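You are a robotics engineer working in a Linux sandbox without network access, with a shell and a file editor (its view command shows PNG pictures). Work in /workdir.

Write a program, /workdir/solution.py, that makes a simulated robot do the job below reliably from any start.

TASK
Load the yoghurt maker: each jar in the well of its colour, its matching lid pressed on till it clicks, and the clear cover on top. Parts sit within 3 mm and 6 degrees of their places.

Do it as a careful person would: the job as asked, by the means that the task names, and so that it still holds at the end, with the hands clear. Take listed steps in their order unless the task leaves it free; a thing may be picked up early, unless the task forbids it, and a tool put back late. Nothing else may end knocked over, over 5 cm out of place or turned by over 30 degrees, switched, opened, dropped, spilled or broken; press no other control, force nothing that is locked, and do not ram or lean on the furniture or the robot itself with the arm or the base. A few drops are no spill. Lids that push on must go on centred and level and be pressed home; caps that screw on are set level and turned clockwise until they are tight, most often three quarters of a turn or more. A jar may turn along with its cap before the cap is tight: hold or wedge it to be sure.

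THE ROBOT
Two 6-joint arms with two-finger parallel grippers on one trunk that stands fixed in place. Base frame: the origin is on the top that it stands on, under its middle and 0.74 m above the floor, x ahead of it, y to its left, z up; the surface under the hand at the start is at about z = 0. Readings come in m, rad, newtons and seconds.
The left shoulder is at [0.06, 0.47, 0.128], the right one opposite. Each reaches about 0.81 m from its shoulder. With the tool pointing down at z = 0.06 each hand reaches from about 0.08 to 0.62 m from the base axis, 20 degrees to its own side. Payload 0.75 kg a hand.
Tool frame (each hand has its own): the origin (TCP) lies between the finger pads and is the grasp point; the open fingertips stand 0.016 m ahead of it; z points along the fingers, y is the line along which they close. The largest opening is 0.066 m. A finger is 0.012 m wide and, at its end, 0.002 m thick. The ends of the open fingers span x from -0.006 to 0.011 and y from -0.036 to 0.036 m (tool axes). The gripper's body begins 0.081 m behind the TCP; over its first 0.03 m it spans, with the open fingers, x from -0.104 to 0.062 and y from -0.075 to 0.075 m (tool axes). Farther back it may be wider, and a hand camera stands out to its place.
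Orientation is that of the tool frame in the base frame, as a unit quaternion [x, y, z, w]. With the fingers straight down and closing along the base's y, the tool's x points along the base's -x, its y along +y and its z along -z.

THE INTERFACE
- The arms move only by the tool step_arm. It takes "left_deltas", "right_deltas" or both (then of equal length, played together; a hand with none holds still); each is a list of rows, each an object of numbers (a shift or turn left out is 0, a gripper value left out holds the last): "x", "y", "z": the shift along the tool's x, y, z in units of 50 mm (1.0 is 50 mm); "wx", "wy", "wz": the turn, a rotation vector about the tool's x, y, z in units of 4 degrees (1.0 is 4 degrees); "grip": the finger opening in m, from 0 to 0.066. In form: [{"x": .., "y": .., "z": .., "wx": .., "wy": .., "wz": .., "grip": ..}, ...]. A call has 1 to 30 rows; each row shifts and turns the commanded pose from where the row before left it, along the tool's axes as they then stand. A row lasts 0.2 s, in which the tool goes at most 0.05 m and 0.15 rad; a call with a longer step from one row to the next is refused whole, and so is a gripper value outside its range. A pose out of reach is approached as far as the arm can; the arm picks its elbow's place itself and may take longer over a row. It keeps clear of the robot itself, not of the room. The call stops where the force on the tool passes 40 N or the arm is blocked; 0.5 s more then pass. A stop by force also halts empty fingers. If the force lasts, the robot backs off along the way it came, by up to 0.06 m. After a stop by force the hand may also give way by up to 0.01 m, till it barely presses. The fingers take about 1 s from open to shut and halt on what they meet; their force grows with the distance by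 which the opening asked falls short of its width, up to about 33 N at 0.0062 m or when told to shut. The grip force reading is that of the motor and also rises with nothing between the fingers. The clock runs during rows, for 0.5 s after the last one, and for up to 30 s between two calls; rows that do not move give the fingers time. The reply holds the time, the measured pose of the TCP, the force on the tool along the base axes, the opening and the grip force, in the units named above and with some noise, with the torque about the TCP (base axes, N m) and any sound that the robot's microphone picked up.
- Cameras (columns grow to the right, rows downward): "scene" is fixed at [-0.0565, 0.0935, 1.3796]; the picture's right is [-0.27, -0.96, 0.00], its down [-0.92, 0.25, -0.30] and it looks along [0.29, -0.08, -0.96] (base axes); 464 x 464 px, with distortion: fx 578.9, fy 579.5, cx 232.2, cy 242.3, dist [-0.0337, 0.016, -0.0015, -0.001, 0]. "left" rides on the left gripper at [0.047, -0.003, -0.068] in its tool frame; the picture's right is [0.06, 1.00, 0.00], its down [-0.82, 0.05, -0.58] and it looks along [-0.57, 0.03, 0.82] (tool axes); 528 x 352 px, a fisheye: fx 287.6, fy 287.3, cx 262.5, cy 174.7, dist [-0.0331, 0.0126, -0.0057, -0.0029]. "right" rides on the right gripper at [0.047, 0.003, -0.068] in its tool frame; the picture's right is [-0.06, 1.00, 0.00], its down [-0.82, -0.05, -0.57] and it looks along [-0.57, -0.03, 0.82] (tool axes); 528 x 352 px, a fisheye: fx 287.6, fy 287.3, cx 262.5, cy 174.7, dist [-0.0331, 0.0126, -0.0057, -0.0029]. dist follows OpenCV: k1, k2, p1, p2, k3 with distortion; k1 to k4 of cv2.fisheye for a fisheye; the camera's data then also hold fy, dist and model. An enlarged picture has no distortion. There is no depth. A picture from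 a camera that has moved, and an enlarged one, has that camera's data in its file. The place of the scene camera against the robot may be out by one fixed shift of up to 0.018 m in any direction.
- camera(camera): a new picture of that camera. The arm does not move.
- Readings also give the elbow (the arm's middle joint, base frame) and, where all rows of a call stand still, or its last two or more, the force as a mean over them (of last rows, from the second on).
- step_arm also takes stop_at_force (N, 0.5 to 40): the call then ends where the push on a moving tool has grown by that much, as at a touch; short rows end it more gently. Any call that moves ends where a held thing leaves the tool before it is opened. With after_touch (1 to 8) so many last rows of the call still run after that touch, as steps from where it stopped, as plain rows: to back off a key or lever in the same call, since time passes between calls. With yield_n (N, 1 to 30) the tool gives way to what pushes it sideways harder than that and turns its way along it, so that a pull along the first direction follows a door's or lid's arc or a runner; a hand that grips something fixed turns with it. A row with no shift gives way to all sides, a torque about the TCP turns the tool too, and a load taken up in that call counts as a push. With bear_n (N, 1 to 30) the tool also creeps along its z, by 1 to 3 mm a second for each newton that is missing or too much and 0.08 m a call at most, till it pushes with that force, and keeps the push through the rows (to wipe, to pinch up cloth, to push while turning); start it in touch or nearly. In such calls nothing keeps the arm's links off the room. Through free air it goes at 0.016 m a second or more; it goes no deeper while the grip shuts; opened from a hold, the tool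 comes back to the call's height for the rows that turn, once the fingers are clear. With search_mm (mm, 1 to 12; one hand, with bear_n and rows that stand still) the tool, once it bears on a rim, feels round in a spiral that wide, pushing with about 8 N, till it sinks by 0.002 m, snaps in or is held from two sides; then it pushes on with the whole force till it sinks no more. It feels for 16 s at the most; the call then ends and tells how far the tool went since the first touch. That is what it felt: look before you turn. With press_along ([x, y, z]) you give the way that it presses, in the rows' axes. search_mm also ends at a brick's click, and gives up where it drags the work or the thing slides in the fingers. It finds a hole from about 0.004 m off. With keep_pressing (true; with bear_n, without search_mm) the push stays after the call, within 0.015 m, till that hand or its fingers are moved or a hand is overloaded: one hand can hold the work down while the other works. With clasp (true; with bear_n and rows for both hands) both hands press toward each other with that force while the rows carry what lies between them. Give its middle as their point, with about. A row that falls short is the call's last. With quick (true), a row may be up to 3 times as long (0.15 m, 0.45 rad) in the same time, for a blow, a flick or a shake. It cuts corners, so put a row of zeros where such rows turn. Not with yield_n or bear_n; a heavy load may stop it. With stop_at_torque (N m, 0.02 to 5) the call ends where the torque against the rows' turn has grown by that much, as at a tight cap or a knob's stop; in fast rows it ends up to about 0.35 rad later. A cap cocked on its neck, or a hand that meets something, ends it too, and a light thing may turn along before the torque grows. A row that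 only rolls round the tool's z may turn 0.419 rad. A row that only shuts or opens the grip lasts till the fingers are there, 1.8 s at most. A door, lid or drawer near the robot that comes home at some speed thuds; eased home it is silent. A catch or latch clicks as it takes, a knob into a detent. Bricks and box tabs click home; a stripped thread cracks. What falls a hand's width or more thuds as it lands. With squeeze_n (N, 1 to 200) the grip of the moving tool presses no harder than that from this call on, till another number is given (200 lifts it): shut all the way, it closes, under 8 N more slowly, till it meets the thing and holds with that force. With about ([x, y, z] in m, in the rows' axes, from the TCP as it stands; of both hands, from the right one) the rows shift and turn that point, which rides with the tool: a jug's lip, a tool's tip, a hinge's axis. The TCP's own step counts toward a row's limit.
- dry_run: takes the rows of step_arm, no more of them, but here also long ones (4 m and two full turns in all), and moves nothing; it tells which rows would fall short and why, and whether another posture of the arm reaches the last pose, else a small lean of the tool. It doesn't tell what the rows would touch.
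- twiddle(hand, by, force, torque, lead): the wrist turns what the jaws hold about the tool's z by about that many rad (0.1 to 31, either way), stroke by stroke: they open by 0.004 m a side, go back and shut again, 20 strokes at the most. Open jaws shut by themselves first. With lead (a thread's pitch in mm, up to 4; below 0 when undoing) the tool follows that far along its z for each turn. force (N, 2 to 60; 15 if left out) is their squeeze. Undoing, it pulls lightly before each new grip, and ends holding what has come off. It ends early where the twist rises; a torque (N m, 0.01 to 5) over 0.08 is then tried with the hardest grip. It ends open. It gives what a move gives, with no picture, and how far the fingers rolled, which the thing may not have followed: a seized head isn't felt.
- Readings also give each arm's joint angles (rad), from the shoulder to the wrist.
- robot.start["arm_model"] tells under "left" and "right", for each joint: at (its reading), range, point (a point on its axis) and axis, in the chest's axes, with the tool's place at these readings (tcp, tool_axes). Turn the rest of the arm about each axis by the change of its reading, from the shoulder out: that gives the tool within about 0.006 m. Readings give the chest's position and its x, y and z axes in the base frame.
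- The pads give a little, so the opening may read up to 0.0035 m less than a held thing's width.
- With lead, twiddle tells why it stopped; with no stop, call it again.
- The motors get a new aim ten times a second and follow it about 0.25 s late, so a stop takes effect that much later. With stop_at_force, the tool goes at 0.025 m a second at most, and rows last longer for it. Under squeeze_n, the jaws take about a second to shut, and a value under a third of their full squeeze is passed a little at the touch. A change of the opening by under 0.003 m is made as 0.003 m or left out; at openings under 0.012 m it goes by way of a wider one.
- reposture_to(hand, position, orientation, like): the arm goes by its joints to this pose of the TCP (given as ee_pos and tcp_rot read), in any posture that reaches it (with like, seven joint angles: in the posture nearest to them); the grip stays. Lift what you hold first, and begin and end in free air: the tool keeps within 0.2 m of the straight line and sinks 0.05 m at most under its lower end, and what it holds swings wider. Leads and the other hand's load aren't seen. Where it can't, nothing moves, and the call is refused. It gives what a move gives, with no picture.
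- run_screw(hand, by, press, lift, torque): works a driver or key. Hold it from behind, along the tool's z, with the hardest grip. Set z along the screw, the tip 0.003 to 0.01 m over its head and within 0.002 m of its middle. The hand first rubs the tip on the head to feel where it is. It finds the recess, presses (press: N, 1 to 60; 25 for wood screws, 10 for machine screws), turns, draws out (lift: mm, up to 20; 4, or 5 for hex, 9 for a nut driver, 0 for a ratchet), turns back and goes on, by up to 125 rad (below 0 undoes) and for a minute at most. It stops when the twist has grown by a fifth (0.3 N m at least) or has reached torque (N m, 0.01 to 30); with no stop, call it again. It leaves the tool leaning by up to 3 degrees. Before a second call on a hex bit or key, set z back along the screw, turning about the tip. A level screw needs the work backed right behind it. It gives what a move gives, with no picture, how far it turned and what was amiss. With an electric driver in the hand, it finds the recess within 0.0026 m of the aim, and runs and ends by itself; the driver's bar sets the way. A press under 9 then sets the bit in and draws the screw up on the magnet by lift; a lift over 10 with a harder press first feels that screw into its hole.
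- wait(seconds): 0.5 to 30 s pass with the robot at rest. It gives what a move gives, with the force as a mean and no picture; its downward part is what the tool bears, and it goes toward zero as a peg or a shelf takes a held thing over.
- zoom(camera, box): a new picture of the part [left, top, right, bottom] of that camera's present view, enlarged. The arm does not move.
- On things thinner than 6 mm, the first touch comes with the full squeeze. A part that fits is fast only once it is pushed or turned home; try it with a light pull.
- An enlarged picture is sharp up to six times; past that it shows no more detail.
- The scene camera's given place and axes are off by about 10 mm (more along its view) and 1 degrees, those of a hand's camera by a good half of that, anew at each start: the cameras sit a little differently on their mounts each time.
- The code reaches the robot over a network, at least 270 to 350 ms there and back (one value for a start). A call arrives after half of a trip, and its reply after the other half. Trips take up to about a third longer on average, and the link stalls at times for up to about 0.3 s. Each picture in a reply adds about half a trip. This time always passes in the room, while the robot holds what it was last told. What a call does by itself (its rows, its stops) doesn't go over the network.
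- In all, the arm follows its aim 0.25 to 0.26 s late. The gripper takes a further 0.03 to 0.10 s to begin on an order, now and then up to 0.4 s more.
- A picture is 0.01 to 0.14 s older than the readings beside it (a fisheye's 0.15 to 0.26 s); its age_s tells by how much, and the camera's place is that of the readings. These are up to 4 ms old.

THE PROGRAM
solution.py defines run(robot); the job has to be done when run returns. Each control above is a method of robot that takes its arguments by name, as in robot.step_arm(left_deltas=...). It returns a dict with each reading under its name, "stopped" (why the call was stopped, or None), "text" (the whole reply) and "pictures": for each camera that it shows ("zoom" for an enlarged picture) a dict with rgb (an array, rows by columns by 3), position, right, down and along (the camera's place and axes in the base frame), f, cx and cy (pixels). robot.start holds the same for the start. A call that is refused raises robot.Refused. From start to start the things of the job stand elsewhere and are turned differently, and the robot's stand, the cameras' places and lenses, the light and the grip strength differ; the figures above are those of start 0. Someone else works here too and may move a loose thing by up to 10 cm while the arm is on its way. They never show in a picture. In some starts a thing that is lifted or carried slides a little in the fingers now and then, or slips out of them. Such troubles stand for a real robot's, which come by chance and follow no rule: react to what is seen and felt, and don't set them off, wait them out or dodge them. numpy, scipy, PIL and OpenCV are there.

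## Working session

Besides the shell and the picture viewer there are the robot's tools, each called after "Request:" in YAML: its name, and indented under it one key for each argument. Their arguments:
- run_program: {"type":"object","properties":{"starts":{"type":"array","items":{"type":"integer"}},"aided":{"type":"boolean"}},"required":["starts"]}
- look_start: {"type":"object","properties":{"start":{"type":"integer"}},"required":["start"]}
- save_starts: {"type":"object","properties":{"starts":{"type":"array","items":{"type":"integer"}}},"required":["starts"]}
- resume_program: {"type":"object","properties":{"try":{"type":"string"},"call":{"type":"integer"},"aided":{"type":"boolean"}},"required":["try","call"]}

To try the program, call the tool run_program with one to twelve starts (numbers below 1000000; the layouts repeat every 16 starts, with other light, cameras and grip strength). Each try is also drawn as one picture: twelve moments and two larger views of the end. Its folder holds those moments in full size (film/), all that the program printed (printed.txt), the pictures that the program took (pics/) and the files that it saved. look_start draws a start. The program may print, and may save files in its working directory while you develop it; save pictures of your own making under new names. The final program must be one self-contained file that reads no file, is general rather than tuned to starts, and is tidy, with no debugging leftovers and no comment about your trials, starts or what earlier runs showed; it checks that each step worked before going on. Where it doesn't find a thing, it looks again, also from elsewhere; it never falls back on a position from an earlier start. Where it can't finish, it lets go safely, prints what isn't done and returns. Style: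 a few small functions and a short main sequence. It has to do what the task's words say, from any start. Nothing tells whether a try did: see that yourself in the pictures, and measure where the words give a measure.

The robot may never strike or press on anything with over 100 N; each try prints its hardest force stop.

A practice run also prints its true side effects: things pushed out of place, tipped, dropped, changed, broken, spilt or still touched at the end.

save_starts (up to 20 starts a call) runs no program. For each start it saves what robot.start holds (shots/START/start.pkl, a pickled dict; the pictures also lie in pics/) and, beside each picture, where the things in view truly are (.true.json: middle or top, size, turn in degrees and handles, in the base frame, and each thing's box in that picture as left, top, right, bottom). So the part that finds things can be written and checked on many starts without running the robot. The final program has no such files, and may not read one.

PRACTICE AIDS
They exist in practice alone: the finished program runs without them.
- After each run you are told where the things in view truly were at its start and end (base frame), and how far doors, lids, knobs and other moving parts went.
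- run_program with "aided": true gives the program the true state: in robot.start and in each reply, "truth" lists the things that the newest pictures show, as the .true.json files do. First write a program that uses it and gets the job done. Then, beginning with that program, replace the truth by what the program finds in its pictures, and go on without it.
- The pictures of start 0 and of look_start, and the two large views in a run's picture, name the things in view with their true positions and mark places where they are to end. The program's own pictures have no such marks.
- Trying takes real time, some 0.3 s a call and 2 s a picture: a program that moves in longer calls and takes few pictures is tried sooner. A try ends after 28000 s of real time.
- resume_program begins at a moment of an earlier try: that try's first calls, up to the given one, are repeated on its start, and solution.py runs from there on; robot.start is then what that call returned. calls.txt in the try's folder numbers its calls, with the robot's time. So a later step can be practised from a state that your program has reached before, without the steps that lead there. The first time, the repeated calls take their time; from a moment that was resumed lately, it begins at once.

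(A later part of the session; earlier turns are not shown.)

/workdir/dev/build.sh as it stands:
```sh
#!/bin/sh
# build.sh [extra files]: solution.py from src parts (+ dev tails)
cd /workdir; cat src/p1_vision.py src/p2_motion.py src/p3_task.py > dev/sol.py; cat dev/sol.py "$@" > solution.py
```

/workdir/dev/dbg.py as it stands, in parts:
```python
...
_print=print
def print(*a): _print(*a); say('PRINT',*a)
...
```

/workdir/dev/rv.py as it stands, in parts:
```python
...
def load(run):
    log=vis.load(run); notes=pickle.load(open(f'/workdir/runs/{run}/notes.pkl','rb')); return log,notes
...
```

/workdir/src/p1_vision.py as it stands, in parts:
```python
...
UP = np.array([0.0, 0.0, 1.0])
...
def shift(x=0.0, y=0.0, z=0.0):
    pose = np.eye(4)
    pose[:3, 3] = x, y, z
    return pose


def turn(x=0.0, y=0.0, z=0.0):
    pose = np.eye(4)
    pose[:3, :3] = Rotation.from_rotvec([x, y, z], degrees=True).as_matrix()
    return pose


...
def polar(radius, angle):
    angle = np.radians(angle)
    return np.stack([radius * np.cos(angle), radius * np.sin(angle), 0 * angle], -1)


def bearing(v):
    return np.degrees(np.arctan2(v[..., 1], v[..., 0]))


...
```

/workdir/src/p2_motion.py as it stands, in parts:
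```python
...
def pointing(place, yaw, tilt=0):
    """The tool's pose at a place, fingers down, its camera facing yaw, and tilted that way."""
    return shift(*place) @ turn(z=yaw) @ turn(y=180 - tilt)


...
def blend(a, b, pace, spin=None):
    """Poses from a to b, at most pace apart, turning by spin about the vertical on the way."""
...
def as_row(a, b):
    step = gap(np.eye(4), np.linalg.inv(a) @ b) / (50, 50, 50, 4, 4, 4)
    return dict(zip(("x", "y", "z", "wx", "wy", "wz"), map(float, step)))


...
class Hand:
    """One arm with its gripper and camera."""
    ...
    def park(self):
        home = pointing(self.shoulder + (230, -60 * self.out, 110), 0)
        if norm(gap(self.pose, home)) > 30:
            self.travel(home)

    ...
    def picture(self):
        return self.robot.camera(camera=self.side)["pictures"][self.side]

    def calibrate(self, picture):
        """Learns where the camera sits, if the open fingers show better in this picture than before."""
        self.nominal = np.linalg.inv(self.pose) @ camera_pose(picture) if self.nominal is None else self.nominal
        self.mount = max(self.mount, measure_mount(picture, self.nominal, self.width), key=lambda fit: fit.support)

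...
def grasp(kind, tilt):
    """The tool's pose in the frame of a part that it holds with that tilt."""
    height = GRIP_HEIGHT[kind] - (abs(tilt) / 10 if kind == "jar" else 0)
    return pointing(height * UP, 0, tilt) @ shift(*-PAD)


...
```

Request:
run_program:
  starts: [92,93,94,95,96,97,98,99,100,101,102,103]

```text
start 92: the program ran to its end; ended at 760 s after 444 calls; force stops 0; side effects: none; picture: runs/020_start92/film.png
truly, at the start (base frame, m): yoghurt maker middle [0.285, -0.122, 0.025], turned -107.0 degrees; cherry yoghurt jar middle [0.404, 0.095, 0.046], turned -104.0 degrees; blueberry yoghurt jar middle [0.469, 0.302, 0.046], turned 19.0 degrees; lemon yoghurt jar middle [0.347, 0.372, 0.025], turned 8.0 degrees; apple yoghurt jar middle [0.436, 0.181, 0.046], turned -87.0 degrees; clear cover middle [0.27, -0.392, 0.041], turned 53.0 degrees; red jar lid middle [0.224, 0.087, 0.016], turned 87.0 degrees; blue jar lid middle [0.363, 0.167, 0.018], turned 12.0 degrees; yellow jar lid middle [0.263, 0.313, 0.014], turned 174.0 degrees; green jar lid middle [0.254, 0.204, 0.018], turned 26.0 degrees; yoghurt board middle [0.353, 0.178, 0.005], turned -87.0 degrees; yoghurt leaflet middle [0.6, -0.042, 0.133], turned -90.0 degrees
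truly, at the end (base frame, m): yoghurt maker middle [0.285, -0.122, 0.025], turned -107.0 degrees; cherry yoghurt jar middle [0.312, -0.171, 0.05], turned 69.0 degrees; blueberry yoghurt jar middle [0.336, -0.095, 0.05], turned -70.0 degrees; lemon yoghurt jar middle [0.259, -0.074, 0.05], turned 124.0 degrees; apple yoghurt jar middle [0.236, -0.148, 0.05], turned 15.0 degrees; clear cover middle [0.283, -0.123, 0.083], turned 164.0 degrees; red jar lid middle [0.312, -0.171, 0.084], turned 83.0 degrees; blue jar lid middle [0.336, -0.095, 0.084], turned -131.0 degrees; yellow jar lid middle [0.259, -0.074, 0.084], turned 34.0 degrees; green jar lid middle [0.236, -0.148, 0.084], turned -109.0 degrees; yoghurt board middle [0.353, 0.178, 0.005], turned -87.0 degrees
truly, parts that move: light switch rocker turns from -7 (shut) to 7 (open) degrees: -7 at the start, -7 to -7 on the way, -7 at the end
The yoghurt maker is loaded.

start 93: the program ran to its end; ended at 802 s after 480 calls; force stops 0; side effects: none; picture: runs/020_start93/film.png
truly, at the start (base frame, m): yoghurt maker middle [0.333, -0.108, 0.025], turned -112.0 degrees; cherry yoghurt jar middle [0.43, 0.09, 0.046], turned -96.0 degrees; blueberry yoghurt jar middle [0.505, 0.35, 0.025], turned 170.0 degrees; lemon yoghurt jar middle [0.367, 0.264, 0.046], turned -96.0 degrees; apple yoghurt jar middle [0.44, 0.172, 0.046], turned -96.0 degrees; clear cover middle [0.331, -0.382, 0.041], turned 27.0 degrees; red jar lid middle [0.348, 0.099, 0.018], turned 84.0 degrees; blue jar lid middle [0.351, 0.175, 0.018], turned -87.0 degrees; yellow jar lid middle [0.257, 0.296, 0.018], turned 49.0 degrees; green jar lid middle [0.245, 0.121, 0.018], turned -103.0 degrees;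 yoghurt board middle [0.357, 0.181, 0.005], turned -96.0 degrees; yoghurt leaflet middle [0.616, -0.103, 0.133], turned -88.0 degrees
truly, at the end (base frame, m): yoghurt maker middle [0.333, -0.108, 0.025], turned -112.0 degrees; cherry yoghurt jar middle [0.354, -0.159, 0.05], turned 51.0 degrees; blueberry yoghurt jar middle [0.384, -0.087, 0.05], turned 93.0 degrees; lemon yoghurt jar middle [0.311, -0.057, 0.05], turned -160.0 degrees; apple yoghurt jar middle [0.282, -0.129, 0.05], turned -90.0 degrees; clear cover middle [0.334, -0.106, 0.083], turned 86.0 degrees; red jar lid middle [0.354, -0.159, 0.084], turned -135.0 degrees; blue jar lid middle [0.384, -0.087, 0.084], turned 92.0 degrees; yellow jar lid middle [0.311, -0.057, 0.084], turned -16.0 degrees; green jar lid middle [0.282, -0.129, 0.084], turned 83.0 degrees; yoghurt board middle [0.357, 0.181, 0.005], turned -96.0 degrees
truly, parts that move: light switch rocker turns from -7 (shut) to 7 (open) degrees: -7 at the start, -7 to -7 on the way, -7 at the end
Setback: the red jar is not where it was
The yoghurt maker is loaded.

start 94: the program ran to its end; ended at 511 s after 338 calls; force stops 0; side effects: none; picture: runs/020_start94/film.png
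truly, at the start (base frame, m): yoghurt maker middle [0.217, -0.065, 0.025], turned -91.0 degrees; cherry yoghurt jar middle [0.261, 0.232, 0.046], turned -163.0 degrees; blueberry yoghurt jar middle [0.437, 0.31, 0.025], turned -87.0 degrees; lemon yoghurt jar middle [0.304, 0.333, 0.046], turned 98.0 degrees; apple yoghurt jar middle [0.353, 0.223, 0.046], turned 57.0 degrees; clear cover middle [0.233, -0.315, 0.041], turned 175.0 degrees; red jar lid middle [0.272, 0.119, 0.018], turned 26.0 degrees; blue jar lid middle [0.115, 0.115, 0.015], turned 165.0 degrees; yellow jar lid middle [0.217, 0.355, 0.017], turned -124.0 degrees; green jar lid middle [0.182, 0.2, 0.018], turned 109.0 degrees; yoghurt board middle [0.245, 0.225, 0.005], turned -90.0 degrees; light switch rocker middle [0.635, 0.45, 0.353], turned to -7.0 degrees (shut -7.0, open 7.0); yoghurt leaflet middle [0.499, -0.056, 0.133], turned -87.0 degrees
truly, at the end (base frame, m): yoghurt maker middle [0.217, -0.066, 0.025], turned -91.0 degrees; cherry yoghurt jar middle [0.256, -0.106, 0.05], turned 105.0 degrees; blueberry yoghurt jar middle [0.257, -0.028, 0.05], turned 46.0 degrees; lemon yoghurt jar middle [0.178, -0.027, 0.05], turned 24.0 degrees; apple yoghurt jar middle [0.176, -0.106, 0.05], turned -9.0 degrees; clear cover middle [0.218, -0.064, 0.083], turned -134.0 degrees; red jar lid middle [0.256, -0.106, 0.084], turned 11.0 degrees; blue jar lid middle [0.257, -0.028, 0.084], turned 83.0 degrees; yellow jar lid middle [0.178, -0.027, 0.084], turned 88.0 degrees; green jar lid middle [0.176, -0.106, 0.084], turned 59.0 degrees; yoghurt board middle [0.245, 0.225, 0.005], turned -90.0 degrees; light switch rocker middle [0.635, 0.45, 0.353], turned to -7.0 degrees (shut -7.0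, open 7.0); yoghurt leaflet middle [0.499, -0.056, 0.133], turned -87.0 degrees
truly, parts that move: light switch rocker turns from -7 (shut) to 7 (open) degrees: -7 at the start, -7 to -7 on the way, -7 at the end
The yoghurt maker is loaded.

start 95: the program ran to its end; ended at 816 s after 510 calls; force stops 0; side effects: none; picture: runs/020_start95/film.png
truly, at the start (base frame, m): yoghurt maker middle [0.325, 0.015, 0.025], turned -90.0 degrees; cherry yoghurt jar middle [0.442, 0.198, 0.046], turned -88.0 degrees; blueberry yoghurt jar middle [0.421, 0.403, 0.046], turned -34.0 degrees; lemon yoghurt jar middle [0.346, 0.381, 0.046], turned -169.0 degrees; apple yoghurt jar middle [0.456, 0.311, 0.046], turned -79.0 degrees; clear cover middle [0.247, -0.26, 0.041], turned 42.0 degrees; red jar lid middle [0.366, 0.177, 0.018], turned 37.0 degrees; blue jar lid middle [0.245, 0.16, 0.016], turned -12.0 degrees; yellow jar lid middle [0.221, 0.357, 0.016], turned -68.0 degrees; green jar lid middle [0.308, 0.274, 0.018], turned 111.0 degrees; yoghurt board middle [0.356, 0.279, 0.005], turned -88.0 degrees; light switch rocker middle [0.735, 0.5, 0.353], turned to -7.0 degrees (shut -7.0, open 7.0); yoghurt leaflet middle [0.598, -0.095, 0.133], turned -95.0 degrees
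truly, at the end (base frame, m): yoghurt maker middle [0.325, 0.015, 0.025], turned -90.0 degrees; cherry yoghurt jar middle [0.365, -0.025, 0.05], turned 156.0 degrees; blueberry yoghurt jar middle [0.365, 0.053, 0.05], turned -33.0 degrees; lemon yoghurt jar middle [0.286, 0.053, 0.05], turned 140.0 degrees; apple yoghurt jar middle [0.285, -0.024, 0.05], turned -102.0 degrees; clear cover middle [0.247, -0.26, 0.041], turned 42.0 degrees; red jar lid middle [0.365, -0.025, 0.084], turned 28.0 degrees; blue jar lid middle [0.365, 0.053, 0.084], turned -49.0 degrees; yellow jar lid middle [0.159, 0.337, 0.008], turned -44.0 degrees; green jar lid middle [0.285, -0.024, 0.084], turned 58.0 degrees; yoghurt board middle [0.356, 0.279, 0.005], turned -88.0 degrees
truly, parts that move: light switch rocker turns from -7 (shut) to 7 (open) degrees: -7 at the start, -7 to -7 on the way, -7 at the end
Setback: the yellow lid is not where it was
Setback: the yellow lid is not in the grip
Setback: the yellow lid is not in the grip
Setback: the yellow lid is not in the grip
Setback: the yellow lid is not in the grip
Not done: yellow lid, cover

start 96: the program ran to its end; ended at 776 s after 466 calls; force stops 0; side effects: none; picture: runs/020_start96/film.png
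truly, at the start (base frame, m): yoghurt maker middle [0.29, -0.129, 0.025], turned -93.0 degrees; cherry yoghurt jar middle [0.333, 0.187, 0.046], turned -177.0 degrees; blueberry yoghurt jar middle [0.421, 0.289, 0.046], turned 14.0 degrees; lemon yoghurt jar middle [0.345, 0.258, 0.046], turned -90.0 degrees; apple yoghurt jar middle [0.424, 0.205, 0.046], turned -81.0 degrees; clear cover middle [0.35, -0.419, 0.041], turned -4.0 degrees; red jar lid middle [0.29, 0.058, 0.018], turned -100.0 degrees; blue jar lid middle [0.467, 0.094, 0.018], turned -58.0 degrees; yellow jar lid middle [0.262, 0.258, 0.018], turned 90.0 degrees; green jar lid middle [0.262, 0.175, 0.018], turned 90.0 degrees; yoghurt board middle [0.345, 0.175, 0.005], turned -90.0 degrees; yoghurt leaflet middle [0.615, -0.085, 0.133], turned -90.0 degrees
truly, at the end (base frame, m): yoghurt maker middle [0.291, -0.129, 0.025], turned -93.0 degrees; cherry yoghurt jar middle [0.328, -0.17, 0.05], turned 82.0 degrees; blueberry yoghurt jar middle [0.331, -0.093, 0.05], turned 117.0 degrees; lemon yoghurt jar middle [0.253, -0.089, 0.05], turned -139.0 degrees; apple yoghurt jar middle [0.249, -0.168, 0.05], turned 166.0 degrees; clear cover middle [0.291, -0.128, 0.083], turned -12.0 degrees; red jar lid middle [0.328, -0.17, 0.084], turned -38.0 degrees; blue jar lid middle [0.331, -0.093, 0.084], turned -114.0 degrees; yellow jar lid middle [0.253, -0.089, 0.084], turned 37.0 degrees; green jar lid middle [0.249, -0.168, 0.084], turned 7.0 degrees; yoghurt board middle [0.345, 0.175, 0.005], turned -90.0 degrees
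truly, parts that move: light switch rocker turns from -7 (shut) to 7 (open) degrees: -7 at the start, -7 to -7 on the way, -7 at the end
Setback: the blue jar left the hand
Setback: the yellow jar left the hand
The yoghurt maker is loaded.

start 97: the program ran to its end; ended at 803 s after 491 calls; force stops 0; side effects: none; picture: runs/020_start97/film.png
truly, at the start (base frame, m): yoghurt maker middle [0.366, -0.123, 0.025], turned 1.0 degrees; cherry yoghurt jar middle [0.475, 0.024, 0.036], turned -168.0 degrees; blueberry yoghurt jar middle [0.428, 0.258, 0.046], turned -90.0 degrees; lemon yoghurt jar middle [0.355, 0.274, 0.046], turned -77.0 degrees; apple yoghurt jar middle [0.462, 0.187, 0.046], turned -167.0 degrees; clear cover middle [0.27, -0.405, 0.041], turned -157.0 degrees; red jar lid middle [0.355, 0.103, 0.018], turned -57.0 degrees; blue jar lid middle [0.224, 0.124, 0.018], turned 9.0 degrees; yellow jar lid middle [0.206, 0.268, 0.015], turned 20.0 degrees; green jar lid middle [0.3, 0.186, 0.018], turned -86.0 degrees; yoghurt board middle [0.345, 0.175, 0.005], turned -90.0 degrees; yoghurt leaflet middle [0.615, -0.085, 0.133], turned -90.0 degrees
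truly, at the end (base frame, m): yoghurt maker middle [0.366, -0.123, 0.025], turned 1.0 degrees; cherry yoghurt jar middle [0.406, -0.082, 0.05], turned 59.0 degrees; blueberry yoghurt jar middle [0.327, -0.084, 0.05], turned -138.0 degrees; lemon yoghurt jar middle [0.327, -0.162, 0.05], turned 159.0 degrees; apple yoghurt jar middle [0.407, -0.161, 0.05], turned 134.0 degrees; clear cover middle [0.367, -0.122, 0.083], turned -130.0 degrees; red jar lid middle [0.406, -0.082, 0.084], turned -72.0 degrees; blue jar lid middle [0.327, -0.084, 0.084], turned -121.0 degrees; yellow jar lid middle [0.327, -0.162, 0.084], turned -103.0 degrees; green jar lid middle [0.407, -0.161, 0.084], turned -131.0 degrees; yoghurt board middle [0.345, 0.175, 0.005], turned -90.0 degrees
truly, parts that move: light switch rocker turns from -7 (shut) to 7 (open) degrees: -7 at the start, -7 to -7 on the way, -7 at the end
The yoghurt maker is loaded.

start 98: the program ran to its end; ended at 632 s after 374 calls; force stops 0; side effects: none; picture: runs/020_start98/film.png
truly, at the start (base frame, m): yoghurt maker middle [0.187, -0.111, 0.025], turned -9.0 degrees; cherry yoghurt jar middle [0.217, 0.079, 0.046], turned 150.0 degrees; blueberry yoghurt jar middle [0.337, 0.366, 0.025], turned -5.0 degrees; lemon yoghurt jar middle [0.222, 0.301, 0.046], turned 89.0 degrees; apple yoghurt jar middle [0.322, 0.076, 0.046], turned 139.0 degrees; clear cover middle [0.249, -0.382, 0.041], turned 165.0 degrees; red jar lid middle [0.239, 0.19, 0.018], turned -129.0 degrees; blue jar lid middle [0.118, 0.106, 0.018], turned 65.0 degrees; yellow jar lid middle [0.119, 0.302, 0.015], turned -154.0 degrees; green jar lid middle [0.154, 0.188, 0.018], turned 89.0 degrees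; light switch rocker middle [0.635, 0.4, 0.353], turned to -7.0 degrees (shut -7.0, open 7.0); yoghurt board middle [0.237, 0.186, 0.005], turned -91.0 degrees; yoghurt leaflet middle [0.51, -0.138, 0.133], turned -88.0 degrees
truly, at the end (base frame, m): yoghurt maker middle [0.187, -0.111, 0.025], turned -9.0 degrees; cherry yoghurt jar middle [0.232, -0.079, 0.05], turned -106.0 degrees; blueberry yoghurt jar middle [0.154, -0.068, 0.05], turned 127.0 degrees; lemon yoghurt jar middle [0.143, -0.144, 0.05], turned -19.0 degrees; apple yoghurt jar middle [0.221, -0.155, 0.05], turned -176.0 degrees; clear cover middle [0.186, -0.112, 0.083], turned 147.0 degrees; red jar lid middle [0.232, -0.079, 0.084], turned 174.0 degrees; blue jar lid middle [0.154, -0.068, 0.084], turned 88.0 degrees; yellow jar lid middle [0.143, -0.144, 0.084], turned -54.0 degrees; green jar lid middle [0.221, -0.155, 0.084], turned 133.0 degrees; yoghurt board middle [0.237, 0.186, 0.005], turned -91.0 degrees; light switch rocker middle [0.635, 0.4, 0.353], turned to -7.0 degrees (shut -7.0, open 7.0); yoghurt leaflet middle [0.51, -0.138, 0.133], turned -88.0 degrees
truly, parts that move: light switch rocker turns from -7 (shut) to 7 (open) degrees: -7 at the start, -7 to -7 on the way, -7 at the end
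The yoghurt maker is loaded.

start 99: the program ran to its end; ended at 840 s after 507 calls; force stops 0; side effects: none; picture: runs/020_start99/film.png
truly, at the start (base frame, m): yoghurt maker middle [0.353, -0.105, 0.025], turned -17.0 degrees; cherry yoghurt jar middle [0.404, 0.07, 0.046], turned 26.0 degrees; blueberry yoghurt jar middle [0.455, 0.253, 0.046], turned -63.0 degrees; lemon yoghurt jar middle [0.345, 0.258, 0.046], turned -90.0 degrees; apple yoghurt jar middle [0.451, 0.165, 0.046], turned 17.0 degrees; clear cover middle [0.309, -0.372, 0.041], turned 32.0 degrees; red jar lid middle [0.347, 0.18, 0.018], turned -2.0 degrees; blue jar lid middle [0.3, 0.106, 0.018], turned -177.0 degrees; yellow jar lid middle [0.211, 0.306, 0.013], turned 157.0 degrees; green jar lid middle [0.233, 0.18, 0.018], turned -88.0 degrees; yoghurt board middle [0.345, 0.175, 0.005], turned -90.0 degrees; yoghurt leaflet middle [0.609, -0.088, 0.133], turned -92.0 degrees; light switch rocker middle [0.735, 0.4, 0.353], turned to -7.0 degrees (shut -7.0, open 7.0)
truly, at the end (base frame, m): yoghurt maker middle [0.353, -0.105, 0.025], turned -17.0 degrees; cherry yoghurt jar middle [0.403, -0.077, 0.05], turned 66.0 degrees; blueberry yoghurt jar middle [0.328, -0.056, 0.05], turned -24.0 degrees; lemon yoghurt jar middle [0.303, -0.131, 0.05], turned 101.0 degrees; apple yoghurt jar middle [0.38, -0.153, 0.05], turned -42.0 degrees; clear cover middle [0.354, -0.104, 0.083], turned 32.0 degrees; red jar lid middle [0.403, -0.077, 0.084], turned -52.0 degrees; blue jar lid middle [0.328, -0.056, 0.084], turned -103.0 degrees; yellow jar lid middle [0.303, -0.131, 0.084], turned 152.0 degrees; green jar lid middle [0.38, -0.153, 0.084], turned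 -144.0 degrees; yoghurt board middle [0.345, 0.175, 0.005], turned -90.0 degrees
truly, parts that move: light switch rocker turns from -7 (shut) to 7 (open) degrees: -7 at the start, -7 to -7 on the way, -7 at the end
Setback: the blue jar left the hand
The yoghurt maker is loaded.

start 100: the program ran to its end; ended at 698 s after 431 calls; force stops 0; side effects: none; picture: runs/020_start100/film.png
truly, at the start (base frame, m): yoghurt maker middle [0.321, -0.103, 0.025], turned -73.0 degrees; cherry yoghurt jar middle [0.424, 0.098, 0.046], turned -94.0 degrees; blueberry yoghurt jar middle [0.469, 0.294, 0.046], turned 178.0 degrees; lemon yoghurt jar middle [0.384, 0.298, 0.046], turned 6.0 degrees; apple yoghurt jar middle [0.339, 0.194, 0.046], turned -162.0 degrees; clear cover middle [0.302, -0.423, 0.041], turned -164.0 degrees; red jar lid middle [0.214, 0.195, 0.016], turned 35.0 degrees; blue jar lid middle [0.259, 0.109, 0.018], turned 86.0 degrees; yellow jar lid middle [0.302, 0.286, 0.018], turned -77.0 degrees; green jar lid middle [0.457, 0.179, 0.018], turned 139.0 degrees; yoghurt board middle [0.347, 0.186, 0.005], turned -94.0 degrees; yoghurt leaflet middle [0.616, -0.095, 0.133], turned -90.0 degrees; light switch rocker middle [0.735, 0.4, 0.353], turned to -7.0 degrees (shut -7.0, open 7.0)
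truly, at the end (base frame, m): yoghurt maker middle [0.321, -0.103, 0.025], turned -73.0 degrees; cherry yoghurt jar middle [0.371, -0.128, 0.05], turned 147.0 degrees; blueberry yoghurt jar middle [0.349, -0.054, 0.05], turned -107.0 degrees; lemon yoghurt jar middle [0.273, -0.078, 0.05], turned -26.0 degrees; apple yoghurt jar middle [0.294, -0.153, 0.05], turned -152.0 degrees; clear cover middle [0.322, -0.103, 0.083], turned -139.0 degrees; red jar lid middle [0.371, -0.128, 0.084], turned 177.0 degrees; blue jar lid middle [0.349, -0.054, 0.084], turned 41.0 degrees; yellow jar lid middle [0.273, -0.078, 0.084], turned -104.0 degrees; green jar lid middle [0.294, -0.153, 0.084], turned 31.0 degrees; yoghurt board middle [0.347, 0.186, 0.005], turned -94.0 degrees
truly, parts that move: light switch rocker turns from -7 (shut) to 7 (open) degrees: -7 at the start, -7 to -7 on the way, -7 at the end
The yoghurt maker is loaded.

start 101: the program ran to its end; ended at 674 s after 396 calls; force stops 0; side effects: none; picture: runs/020_start101/film.png
truly, at the start (base frame, m): yoghurt maker middle [0.292, -0.085, 0.025], turned -93.0 degrees; cherry yoghurt jar middle [0.503, 0.055, 0.04], turned 71.0 degrees; blueberry yoghurt jar middle [0.433, 0.299, 0.046], turned -144.0 degrees; lemon yoghurt jar middle [0.345, 0.258, 0.046], turned -90.0 degrees; apple yoghurt jar middle [0.443, 0.143, 0.046], turned -96.0 degrees; clear cover middle [0.348, -0.412, 0.041], turned 41.0 degrees; red jar lid middle [0.341, 0.192, 0.018], turned 88.0 degrees; blue jar lid middle [0.243, 0.087, 0.018], turned 31.0 degrees; yellow jar lid middle [0.259, 0.286, 0.018], turned -10.0 degrees; green jar lid middle [0.269, 0.167, 0.018], turned -103.0 degrees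; yoghurt board middle [0.345, 0.175, 0.005], turned -90.0 degrees; light switch rocker middle [0.735, 0.4, 0.353], turned to -7.0 degrees (shut -7.0, open 7.0); yoghurt leaflet middle [0.616, -0.085, 0.133], turned -90.0 degrees
truly, at the end (base frame, m): yoghurt maker middle [0.292, -0.085, 0.025], turned -93.0 degrees; cherry yoghurt jar middle [0.329, -0.127, 0.05], turned 67.0 degrees; blueberry yoghurt jar middle [0.335, -0.048, 0.05], turned -114.0 degrees; lemon yoghurt jar middle [0.254, -0.042, 0.05], turned -89.0 degrees; apple yoghurt jar middle [0.25, -0.124, 0.05], turned 20.0 degrees; clear cover middle [0.293, -0.085, 0.083], turned 3.0 degrees; red jar lid middle [0.329, -0.127, 0.084], turned 51.0 degrees; blue jar lid middle [0.335, -0.048, 0.084], turned 65.0 degrees; yellow jar lid middle [0.254, -0.042, 0.084], turned -63.0 degrees; green jar lid middle [0.25, -0.124, 0.084], turned 109.0 degrees; yoghurt board middle [0.345, 0.175, 0.005], turned -90.0 degrees
truly, parts that move: light switch rocker turns from -7 (shut) to 7 (open) degrees: -7 at the start, -7 to -7 on the way, -7 at the end
The yoghurt maker is loaded.

start 102: the program ran to its end; ended at 429 s after 294 calls; force stops 0; side effects: none; picture: runs/020_start102/film.png
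truly, at the start (base frame, m): yoghurt maker middle [0.286, 0.021, 0.025], turned -90.0 degrees; cherry yoghurt jar middle [0.468, 0.27, 0.046], turned 130.0 degrees; blueberry yoghurt jar middle [0.411, 0.382, 0.046], turned 87.0 degrees; lemon yoghurt jar middle [0.344, 0.367, 0.046], turned -90.0 degrees; apple yoghurt jar middle [0.369, 0.29, 0.046], turned 75.0 degrees; clear cover middle [0.254, -0.258, 0.041], turned -102.0 degrees; red jar lid middle [0.357, 0.212, 0.018], turned 107.0 degrees; blue jar lid middle [0.247, 0.178, 0.018], turned -101.0 degrees; yellow jar lid middle [0.261, 0.367, 0.018], turned 90.0 degrees; green jar lid middle [0.24, 0.284, 0.018], turned -46.0 degrees; yoghurt board middle [0.344, 0.284, 0.005], turned -90.0 degrees; light switch rocker middle [0.735, 0.5, 0.353], turned to -7.0 degrees (shut -7.0, open 7.0)
truly, at the end (base frame, m): yoghurt maker middle [0.286, 0.021, 0.025], turned -90.0 degrees; cherry yoghurt jar middle [0.324, -0.018, 0.05], turned 156.0 degrees; blueberry yoghurt jar middle [0.325, 0.06, 0.05], turned -78.0 degrees; lemon yoghurt jar middle [0.246, 0.062, 0.05], turned -133.0 degrees; apple yoghurt jar middle [0.246, -0.019, 0.05], turned 152.0 degrees; clear cover middle [0.286, 0.022, 0.083], turned -38.0 degrees; red jar lid middle [0.324, -0.018, 0.084], turned 27.0 degrees; blue jar lid middle [0.325, 0.06, 0.084], turned -175.0 degrees; yellow jar lid middle [0.246, 0.062, 0.084], turned -2.0 degrees; green jar lid middle [0.246, -0.019, 0.084], turned -12.0 degrees; yoghurt board middle [0.344, 0.284, 0.005], turned -90.0 degrees
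truly, parts that move: light switch rocker turns from -7 (shut) to 7 (open) degrees: -7 at the start, -7 to -7 on the way, -7 at the end
The yoghurt maker is loaded.

start 103: the program ran to its end; ended at 585 s after 368 calls; force stops 0; side effects: none; picture: runs/020_start103/film.png
truly, at the start (base frame, m): yoghurt maker middle [0.315, 0.016, 0.025], turned -93.0 degrees; cherry yoghurt jar middle [0.444, 0.172, 0.046], turned 155.0 degrees; blueberry yoghurt jar middle [0.42, 0.458, 0.025], turned -175.0 degrees; lemon yoghurt jar middle [0.35, 0.337, 0.046], turned 11.0 degrees; apple yoghurt jar middle [0.458, 0.274, 0.046], turned -5.0 degrees; clear cover middle [0.239, -0.255, 0.041], turned 19.0 degrees; red jar lid middle [0.345, 0.192, 0.018], turned 90.0 degrees; blue jar lid middle [0.26, 0.212, 0.018], turned 153.0 degrees; yellow jar lid middle [0.253, 0.412, 0.015], turned 29.0 degrees; green jar lid middle [0.221, 0.317, 0.018], turned -54.0 degrees; yoghurt board middle [0.345, 0.275, 0.005], turned -90.0 degrees
truly, at the end (base frame, m): yoghurt maker middle [0.315, 0.015, 0.025], turned -93.0 degrees; cherry yoghurt jar middle [0.354, -0.025, 0.05], turned 33.0 degrees; blueberry yoghurt jar middle [0.356, 0.054, 0.05], turned -59.0 degrees; lemon yoghurt jar middle [0.279, 0.056, 0.05], turned -37.0 degrees; apple yoghurt jar middle [0.274, -0.021, 0.05], turned -13.0 degrees; clear cover middle [0.317, 0.016, 0.083], turned 81.0 degrees; red jar lid middle [0.354, -0.025, 0.084], turned 58.0 degrees; blue jar lid middle [0.356, 0.054, 0.084], turned 35.0 degrees; yellow jar lid middle [0.279, 0.056, 0.084], turned -106.0 degrees; green jar lid middle [0.274, -0.021, 0.084], turned -120.0 degrees; yoghurt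 board middle [0.345, 0.275, 0.005], turned -90.0 degrees
truly, parts that move: light switch rocker turns from -7 (shut) to 7 (open) degrees: -7 at the start, -7 to -7 on the way, -7 at the end
Setback: the blue jar is not where it was
The yoghurt maker is loaded.
```

```bash
cd /workdir && ls runs/020_start95 runs/020_start95/pics | head -20; ls runs/020_start95/pics | wc -l; sed -n 335,372p runs/020_start95/calls.txt | cut -c1-200
```

```text
runs/020_start95:
calls.txt
film
film.png
pics
printed.txt
solution.py

runs/020_start95/pics:
000_left.json
000_left.png
000_right.json
000_right.png
000_scene.json
000_scene.png
005_left.json
005_left.png
007_left.json
007_left.png
009_left.json
408
335 479.5 s step_arm
336 479.8 s camera
337 481.8 s step_arm
338 482.0 s camera
339 484.1 s step_arm
340 484.4 s camera
341 487.4 s step_arm
342 488.6 s step_arm
343 498.1 s step_arm
344 498.4 s camera
345 500.6 s step_arm
346 500.9 s camera
347 504.4 s step_arm
348 504.7 s camera
349 507.0 s step_arm
350 507.3 s camera
351 510.4 s step_arm
352 512.9 s step_arm
353 513.2 s camera
354 515.3 s step_arm
355 515.6 s camera
356 519.1 s step_arm
357 519.4 s camera
358 521.8 s step_arm
359 522.1 s camera
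360 525.2 s step_arm
361 545.1 s step_arm
362 546.3 s step_arm
363 546.6 s camera
364 548.2 s step_arm
365 555.1 s step_arm
366 558.1 s step_arm
367 559.5 s step_arm
368 559.8 s camera
369 561.6 s step_arm
370 568.4 s step_arm
371 571.2 s step_arm
372 572.6 s step_arm
```

```bash
cd /workdir && ls runs/020_start95/pics | grep png | sed 's/.png//' | awk -F_ '$1>=300' | paste -s -d' '; cat runs/020_start95/pics/348_left.json | head -c 900
```

```text
301_left 303_left 311_left 315_left 317_left 324_left 326_left 328_left 330_left 333_right 336_right 338_right 341_right 345_left 347_left 349_left 352_left 354_left 356_left 364_left 366_left 369_left 371_left 374_right 376_right 378_right 380_right 385_left 387_left 389_left 391_left 394_right 396_right 398_right 400_right 405_left 411_left 416_left 418_left 420_left 422_left 424_left 426_left 428_left 431_left 439_left 441_left 443_left 445_left 448_right 451_right 453_right 455_right 458_left 460_left 462_left 464_left 467_right 470_right 472_right 475_right 479_left 482_left 484_left 486_left 488_left 490_left 498_left 501_left 503_left 505_left 509_right 511_right 513_right 515_right 518_left 520_left 522_left 524_left 527_right 529_right 532_right 535_right 539_left 541_left 543_left 545_left 547_left 549_left 551_left 553_leftcat: runs/020_start95/pics/348_left.json: No such file or directory
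```

```bash
cd /workdir && dev/build.sh dev/dbg.py
```

```text
(no output)
```

Request:
run_program:
  starts: [95]
  aided: true

```text
start 95: the program ran to its end; ended at 431 s after 293 calls; force stops 0; side effects: none; picture: runs/021_start95/film.png
truly, at the start (base frame, m): yoghurt maker middle [0.325, 0.015, 0.025], turned -90.0 degrees; cherry yoghurt jar middle [0.442, 0.198, 0.046], turned -88.0 degrees; blueberry yoghurt jar middle [0.421, 0.403, 0.046], turned -34.0 degrees; lemon yoghurt jar middle [0.346, 0.381, 0.046], turned -169.0 degrees; apple yoghurt jar middle [0.456, 0.311, 0.046], turned -79.0 degrees; clear cover middle [0.247, -0.26, 0.041], turned 42.0 degrees; red jar lid middle [0.366, 0.177, 0.018], turned 37.0 degrees; blue jar lid middle [0.245, 0.16, 0.016], turned -12.0 degrees; yellow jar lid middle [0.221, 0.357, 0.016], turned -68.0 degrees; green jar lid middle [0.308, 0.274, 0.018], turned 111.0 degrees; yoghurt board middle [0.356, 0.279, 0.005], turned -88.0 degrees; light switch rocker middle [0.735, 0.5, 0.353], turned to -7.0 degrees (shut -7.0, open 7.0); yoghurt leaflet middle [0.598, -0.095, 0.133], turned -95.0 degrees
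truly, at the end (base frame, m): yoghurt maker middle [0.325, 0.015, 0.025], turned -90.0 degrees; cherry yoghurt jar middle [0.365, -0.026, 0.05], turned 157.0 degrees; blueberry yoghurt jar middle [0.365, 0.053, 0.05], turned -154.0 degrees; lemon yoghurt jar middle [0.286, 0.053, 0.05], turned 151.0 degrees; apple yoghurt jar middle [0.285, -0.024, 0.05], turned -98.0 degrees; clear cover middle [0.326, 0.016, 0.083], turned 101.0 degrees; red jar lid middle [0.365, -0.026, 0.084], turned 29.0 degrees; blue jar lid middle [0.365, 0.053, 0.084], turned -52.0 degrees; yellow jar lid middle [0.286, 0.053, 0.084], turned 109.0 degrees; green jar lid middle [0.285, -0.024, 0.084], turned 58.0 degrees; yoghurt board middle [0.356, 0.279, 0.005], turned -88.0 degrees
truly, parts that move: light switch rocker turns from -7 (shut) to 7 (open) degrees: -7 at the start, -7 to -7 on the way, -7 at the end
The yoghurt maker is loaded.
```

```bash
cd /workdir && python - <<'E'
import cv2,numpy as np,json
from scipy.spatial.transform import Rotation as R
ims=[]
for n in '356 364 366 405 411 416 418 426 431'.split():
    im=cv2.imread(f'runs/020_start95/pics/{n}_left.png'); j=json.load(open(f'runs/020_start95/pics/{n}_left.json'))
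    cv2.putText(im,n,(3,16),0,.6,(255,255,255),2); ims.append(im)
for n in '356 364 366 405 411 416 418 420 422 424 426 428 431 479 482 484 486 488 490 498 539 541 543 545 547 549 551 553'.split():
    j=json.load(open(f'runs/020_start95/pics/{n}_left.json')); j=j.get('camera',j) if isinstance(j.get('camera'),dict) else j
    print(n,np.round(1000*np.array(j['position'])),np.round(j['along'],2))
cv2.imwrite('pics/rv.png',np.vstack([np.hstack(ims[i:i+3]) for i in (0,3,6)]))
E
```

```text
356 [206. 362.  96.] [-0.55 -0.39 -0.73]
364 [314. 247. 356.] [ 0.77  0.03 -0.64]
366 [258. 244. 358.] [ 0.71  0.04 -0.7 ]
405 [241. 378. 173.] [-0.59 -0.38 -0.71]
411 [184. 280. 184.] [ 0.01  0.49 -0.87]
416 [238. 384. 165.] [-0.56 -0.4  -0.73]
418 [208. 371. 130.] [-0.53 -0.42 -0.73]
420 [207. 368. 115.] [-0.53 -0.42 -0.74]
422 [206. 368. 114.] [-0.53 -0.42 -0.74]
424 [206. 368. 114.] [-0.53 -0.42 -0.74]
426 [206. 368. 114.] [-0.53 -0.42 -0.74]
428 [206. 368. 113.] [-0.53 -0.42 -0.74]
431 [206. 368. 113.] [-0.53 -0.42 -0.74]
479 [238. 381. 173.] [-0.59 -0.38 -0.71]
482 [215. 368. 127.] [-0.56 -0.38 -0.74]
484 [206. 363. 103.] [-0.56 -0.39 -0.73]
486 [206. 363. 103.] [-0.56 -0.39 -0.73]
488 [206. 363. 103.] [-0.56 -0.39 -0.73]
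490 [206. 363. 103.] [-0.56 -0.39 -0.73]
498 [320. 248. 357.] [ 0.76  0.04 -0.65]
539 [240. 379. 171.] [-0.6  -0.38 -0.7 ]
541 [212. 370. 131.] [-0.54 -0.4  -0.74]
543 [209. 366. 111.] [-0.55 -0.4  -0.73]
545 [208. 367. 111.] [-0.55 -0.4  -0.73]
547 [208. 367. 111.] [-0.55 -0.4  -0.73]
549 [208. 367. 110.] [-0.55 -0.4  -0.73]
551 [208. 367. 110.] [-0.55 -0.4  -0.73]
553 [208. 367. 110.] [-0.55 -0.4  -0.73]
```

View /workdir/pics/rv.png

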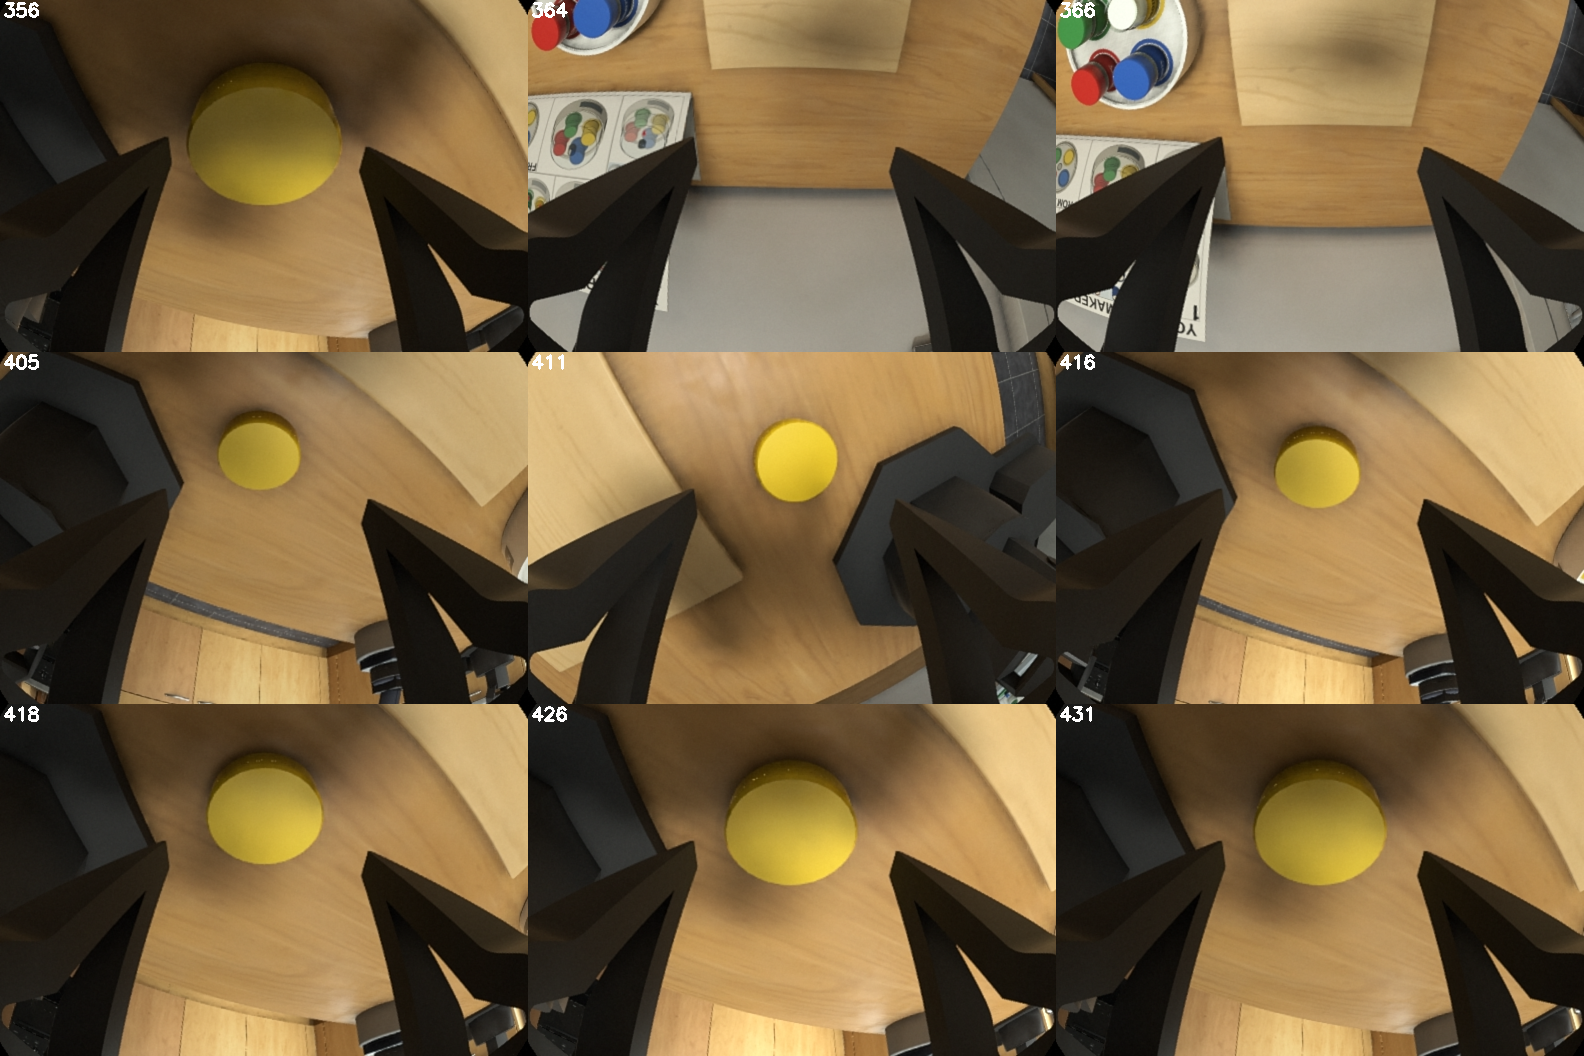

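```bash
cd /workdir && sed -n 372,400p runs/020_start95/calls.txt | paste -s -d'|' | cut -c1-600; cat > dev/exp_dry.py <<'E'


def experiment(robot):
    hands=[Hand(robot,s) for s in ("left","right")]; h=hands[0]; out=[]
    lid=shift(159,337,0)
    def dry(h,poses):
        return robot.dry_run(**{h.side+'_deltas':[as_row(a,b) for a,b in zip([h.pose]+poses,poses)]})
    for roll in (210,180,135,90,45,0,300,255):
        g=lid@turn(z=roll)@grasp('lid',10)
        r=dry(h,[g@shift(z=-140),g@shift(z=-45),g]); _print(roll,{k:v for k,v in r.items() if k not in('pictures','truth')})
E
dev/build.sh dev/dbg.py dev/exp_dry.py
```

```text
372 572.6 s step_arm|373 572.9 s camera|374 575.2 s step_arm|375 575.5 s camera|376 576.9 s step_arm|377 577.2 s camera|378 578.5 s step_arm|379 578.8 s camera|380 580.0 s step_arm|381 580.3 s camera|382 581.6 s step_arm|383 581.9 s camera|384 583.2 s step_arm|385 583.5 s camera|386 584.7 s step_arm|387 585.0 s camera|388 587.0 s step_arm|389 588.2 s step_arm|390 590.3 s step_arm|391 591.9 s step_arm|392 593.3 s step_arm|393 599.5 s step_arm|394 601.8 s step_arm|395 602.1 s camera|396 604.0 s step_arm|397 604.3 s camera|398 606.2 s step_arm|399 606.5 s camera|400 608.5 s step_arm
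```

Request:
run_program:
  starts: [95]

```text
start 95: the program ran to its end; ended at 2 s after 8 calls; force stops 0; side effects: none; picture: runs/022_start95/film.png
truly, at the start (base frame, m): yoghurt maker middle [0.325, 0.015, 0.025], turned -90.0 degrees; cherry yoghurt jar middle [0.442, 0.198, 0.046], turned -88.0 degrees; blueberry yoghurt jar middle [0.421, 0.403, 0.046], turned -34.0 degrees; lemon yoghurt jar middle [0.346, 0.381, 0.046], turned -169.0 degrees; apple yoghurt jar middle [0.456, 0.311, 0.046], turned -79.0 degrees; clear cover middle [0.247, -0.26, 0.041], turned 42.0 degrees; red jar lid middle [0.366, 0.177, 0.018], turned 37.0 degrees; blue jar lid middle [0.245, 0.16, 0.016], turned -12.0 degrees; yellow jar lid middle [0.221, 0.357, 0.016], turned -68.0 degrees; green jar lid middle [0.308, 0.274, 0.018], turned 111.0 degrees; yoghurt board middle [0.356, 0.279, 0.005], turned -88.0 degrees; light switch rocker middle [0.735, 0.5, 0.353], turned to -7.0 degrees (shut -7.0, open 7.0); yoghurt leaflet middle [0.598, -0.095, 0.133], turned -95.0 degrees
truly, at the end (base frame, m): yoghurt maker middle [0.325, 0.015, 0.025], turned -90.0 degrees; cherry yoghurt jar middle [0.442, 0.198, 0.046], turned -88.0 degrees; blueberry yoghurt jar middle [0.421, 0.403, 0.046], turned -34.0 degrees; lemon yoghurt jar middle [0.346, 0.381, 0.046], turned -169.0 degrees; apple yoghurt jar middle [0.456, 0.311, 0.046], turned -79.0 degrees; clear cover middle [0.247, -0.26, 0.041], turned 42.0 degrees; red jar lid middle [0.366, 0.177, 0.018], turned 37.0 degrees; blue jar lid middle [0.245, 0.16, 0.016], turned -12.0 degrees; yellow jar lid middle [0.221, 0.357, 0.016], turned -68.0 degrees; green jar lid middle [0.308, 0.274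, 0.018], turned 111.0 degrees; yoghurt board middle [0.356, 0.279, 0.005], turned -88.0 degrees; light switch rocker middle [0.735, 0.5, 0.353], turned to -7.0 degrees (shut -7.0, open 7.0); yoghurt leaflet middle [0.598, -0.095, 0.133], turned -95.0 degrees
truly, parts that move: light switch rocker turns from -7 (shut) to 7 (open) degrees: -7 at the start, -7 to -7 on the way, -7 at the end
by 0.051 m and 0.646 rad; no clear posture reaches the last pose from here; it does with the tool turned by [0.262, 0.0, -0.035] rad about the base axes)', 'left hand would fall short': 'row 1, 2, 3 (row 1: joint 6 at its end (1 is at the shoulder); short by 0.051 m and 0.646 rad; no clear posture reaches the last pose from here; it does with the tool turned by [0.262, 0.0, -0.035] rad about the base axes)'}
135 {'stopped': None, 'text': 'left hand would fall short: row 1, 2, 3 (row 1: joint 6 at its end (1 is at the shoulder); short by 0.016 m and 0.14 rad; another posture of the arm reaches the last pose)', 'left hand would fall short': 'row 1, 2, 3 (row 1: joint 6 at its end (1 is at the shoulder); short by 0.016 m and 0.14 rad; another posture of the arm reaches the last pose)'}
90 {'stopped': None, 'text': 'every row is in reach', 'every row is in reach': ''}
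45 {'stopped': None, 'text': "left hand would fall short: row 3 (row 3: the arm would meet the robot's body; short by 0.036 m and 0.0 rad; no clear posture reaches the last pose from here; it does with the tool turned by [0.175, 0.175, 0.052] rad about the base axes)", 'left hand would fall short': "row 3 (row 3: the arm would meet the robot's body; short by 0.036 m and 0.0 rad; no clear posture reaches the last pose from here; it does with the tool turned by [0.175, 0.175, 0.052] rad about the base axes)"}
0 {'stopped': None, 'text': "left hand would fall short: row 2, 3 (row 2: the arm would meet the robot's body; short by 0.006 m and 0.0 rad; no clear posture reaches the last pose from here; it does with the tool turned by [0.0, 0.524, 0.0] rad about the base axes)", 'left hand would fall short': "row 2, 3 (row 2: the arm would meet the robot's body; short by 0.006 m and 0.0 rad; no clear posture reaches the last pose from here; it does with the tool turned by [0.0, 0.524, 0.0] rad about the base axes)"}
300 {'stopped': None, 'text': 'every row is in reach', 'every row is in reach': ''}
255 {'stopped': None, 'text': "left hand would fall short: row 3 (row 3: the arm would meet the robot's body; short by 0.044 m and 0.0 rad; no clear posture reaches the last pose from here; it does with the tool turned by [0.227, 0.122, -0.035] rad about the base axes)", 'left hand would fall short': "row 3 (row 3: the arm would meet the robot's body; short by 0.044 m and 0.0 rad; no clear posture reaches the last pose from here; it does with the tool turned by [0.227, 0.122, -0.035] rad about the base axes)"}
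```

```bash
cd /workdir && cat > dev/exp_dry.py <<'E'


def experiment(robot):
    import re
    hands=[Hand(robot,s) for s in ("left","right")]; out=[]; rng=np.random.default_rng(0)
    for h in hands: h.calibrate(h.picture()); h.park()
    for i in range(900):
        h=hands[i%3==2]
        if rng.random()<.6: place=h.shoulder*(1,1,0)+polar(rng.uniform(120,240),-h.out*rng.uniform(-20,110))
        else: place=polar(rng.uniform(70,200),h.out*rng.uniform(-70,110))
        yaw=bearing(place-h.shoulder)+rng.uniform(-140,140); tilt=rng.choice([0,10,10,20,-30,40])
        g=pointing(place+20*UP,yaw,tilt); top=shift(z=200)@g
        P=list(blend(h.pose,top,400,spin=yaw)[1:]); P=P[:-1][::8]+[top]; n=len(P); P+=[shift(z=z)@g for z in range(190,-1,-10)]
        r=robot.dry_run(**{h.side+'_deltas':[as_row(a,b) for a,b in zip([h.pose]+P,P)]})
        out.append((h.side,P,n,r['text']))
    pickle.dump(out,open('dry.pkl','wb'))
E
dev/build.sh dev/dbg.py dev/exp_dry.py
```

```text
(no output)
```

Request:
run_program:
  starts: [86]
  aided: true

```text
start 86: the program ran to its end; ended at 342 s after 904 calls; force stops 0; side effects: none; picture: runs/023_start86/film.png
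truly, at the start (base frame, m): yoghurt maker middle [0.286, 0.021, 0.025], turned -90.0 degrees; cherry yoghurt jar middle [0.468, 0.27, 0.046], turned 130.0 degrees; blueberry yoghurt jar middle [0.411, 0.382, 0.046], turned 87.0 degrees; lemon yoghurt jar middle [0.344, 0.367, 0.046], turned -90.0 degrees; apple yoghurt jar middle [0.369, 0.29, 0.046], turned 75.0 degrees; clear cover middle [0.254, -0.258, 0.041], turned -102.0 degrees; red jar lid middle [0.357, 0.212, 0.018], turned 107.0 degrees; blue jar lid middle [0.247, 0.178, 0.018], turned -101.0 degrees; yellow jar lid middle [0.261, 0.367, 0.018], turned 90.0 degrees; green jar lid middle [0.24, 0.284, 0.018], turned -46.0 degrees; yoghurt board middle [0.344, 0.284, 0.005], turned -90.0 degrees
truly, at the end (base frame, m): yoghurt maker middle [0.286, 0.021, 0.025], turned -90.0 degrees; cherry yoghurt jar middle [0.468, 0.27, 0.046], turned 130.0 degrees; blueberry yoghurt jar middle [0.411, 0.382, 0.046], turned 87.0 degrees; lemon yoghurt jar middle [0.344, 0.367, 0.046], turned -90.0 degrees; apple yoghurt jar middle [0.369, 0.29, 0.046], turned 75.0 degrees; clear cover middle [0.254, -0.258, 0.041], turned -102.0 degrees; red jar lid middle [0.357, 0.212, 0.018], turned 107.0 degrees; blue jar lid middle [0.247, 0.178, 0.018], turned -101.0 degrees; yellow jar lid middle [0.261, 0.367, 0.018], turned 90.0 degrees; green jar lid middle [0.24, 0.284, 0.018], turned -46.0 degrees; yoghurt board middle [0.344, 0.284, 0.005], turned -90.0 degrees
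```

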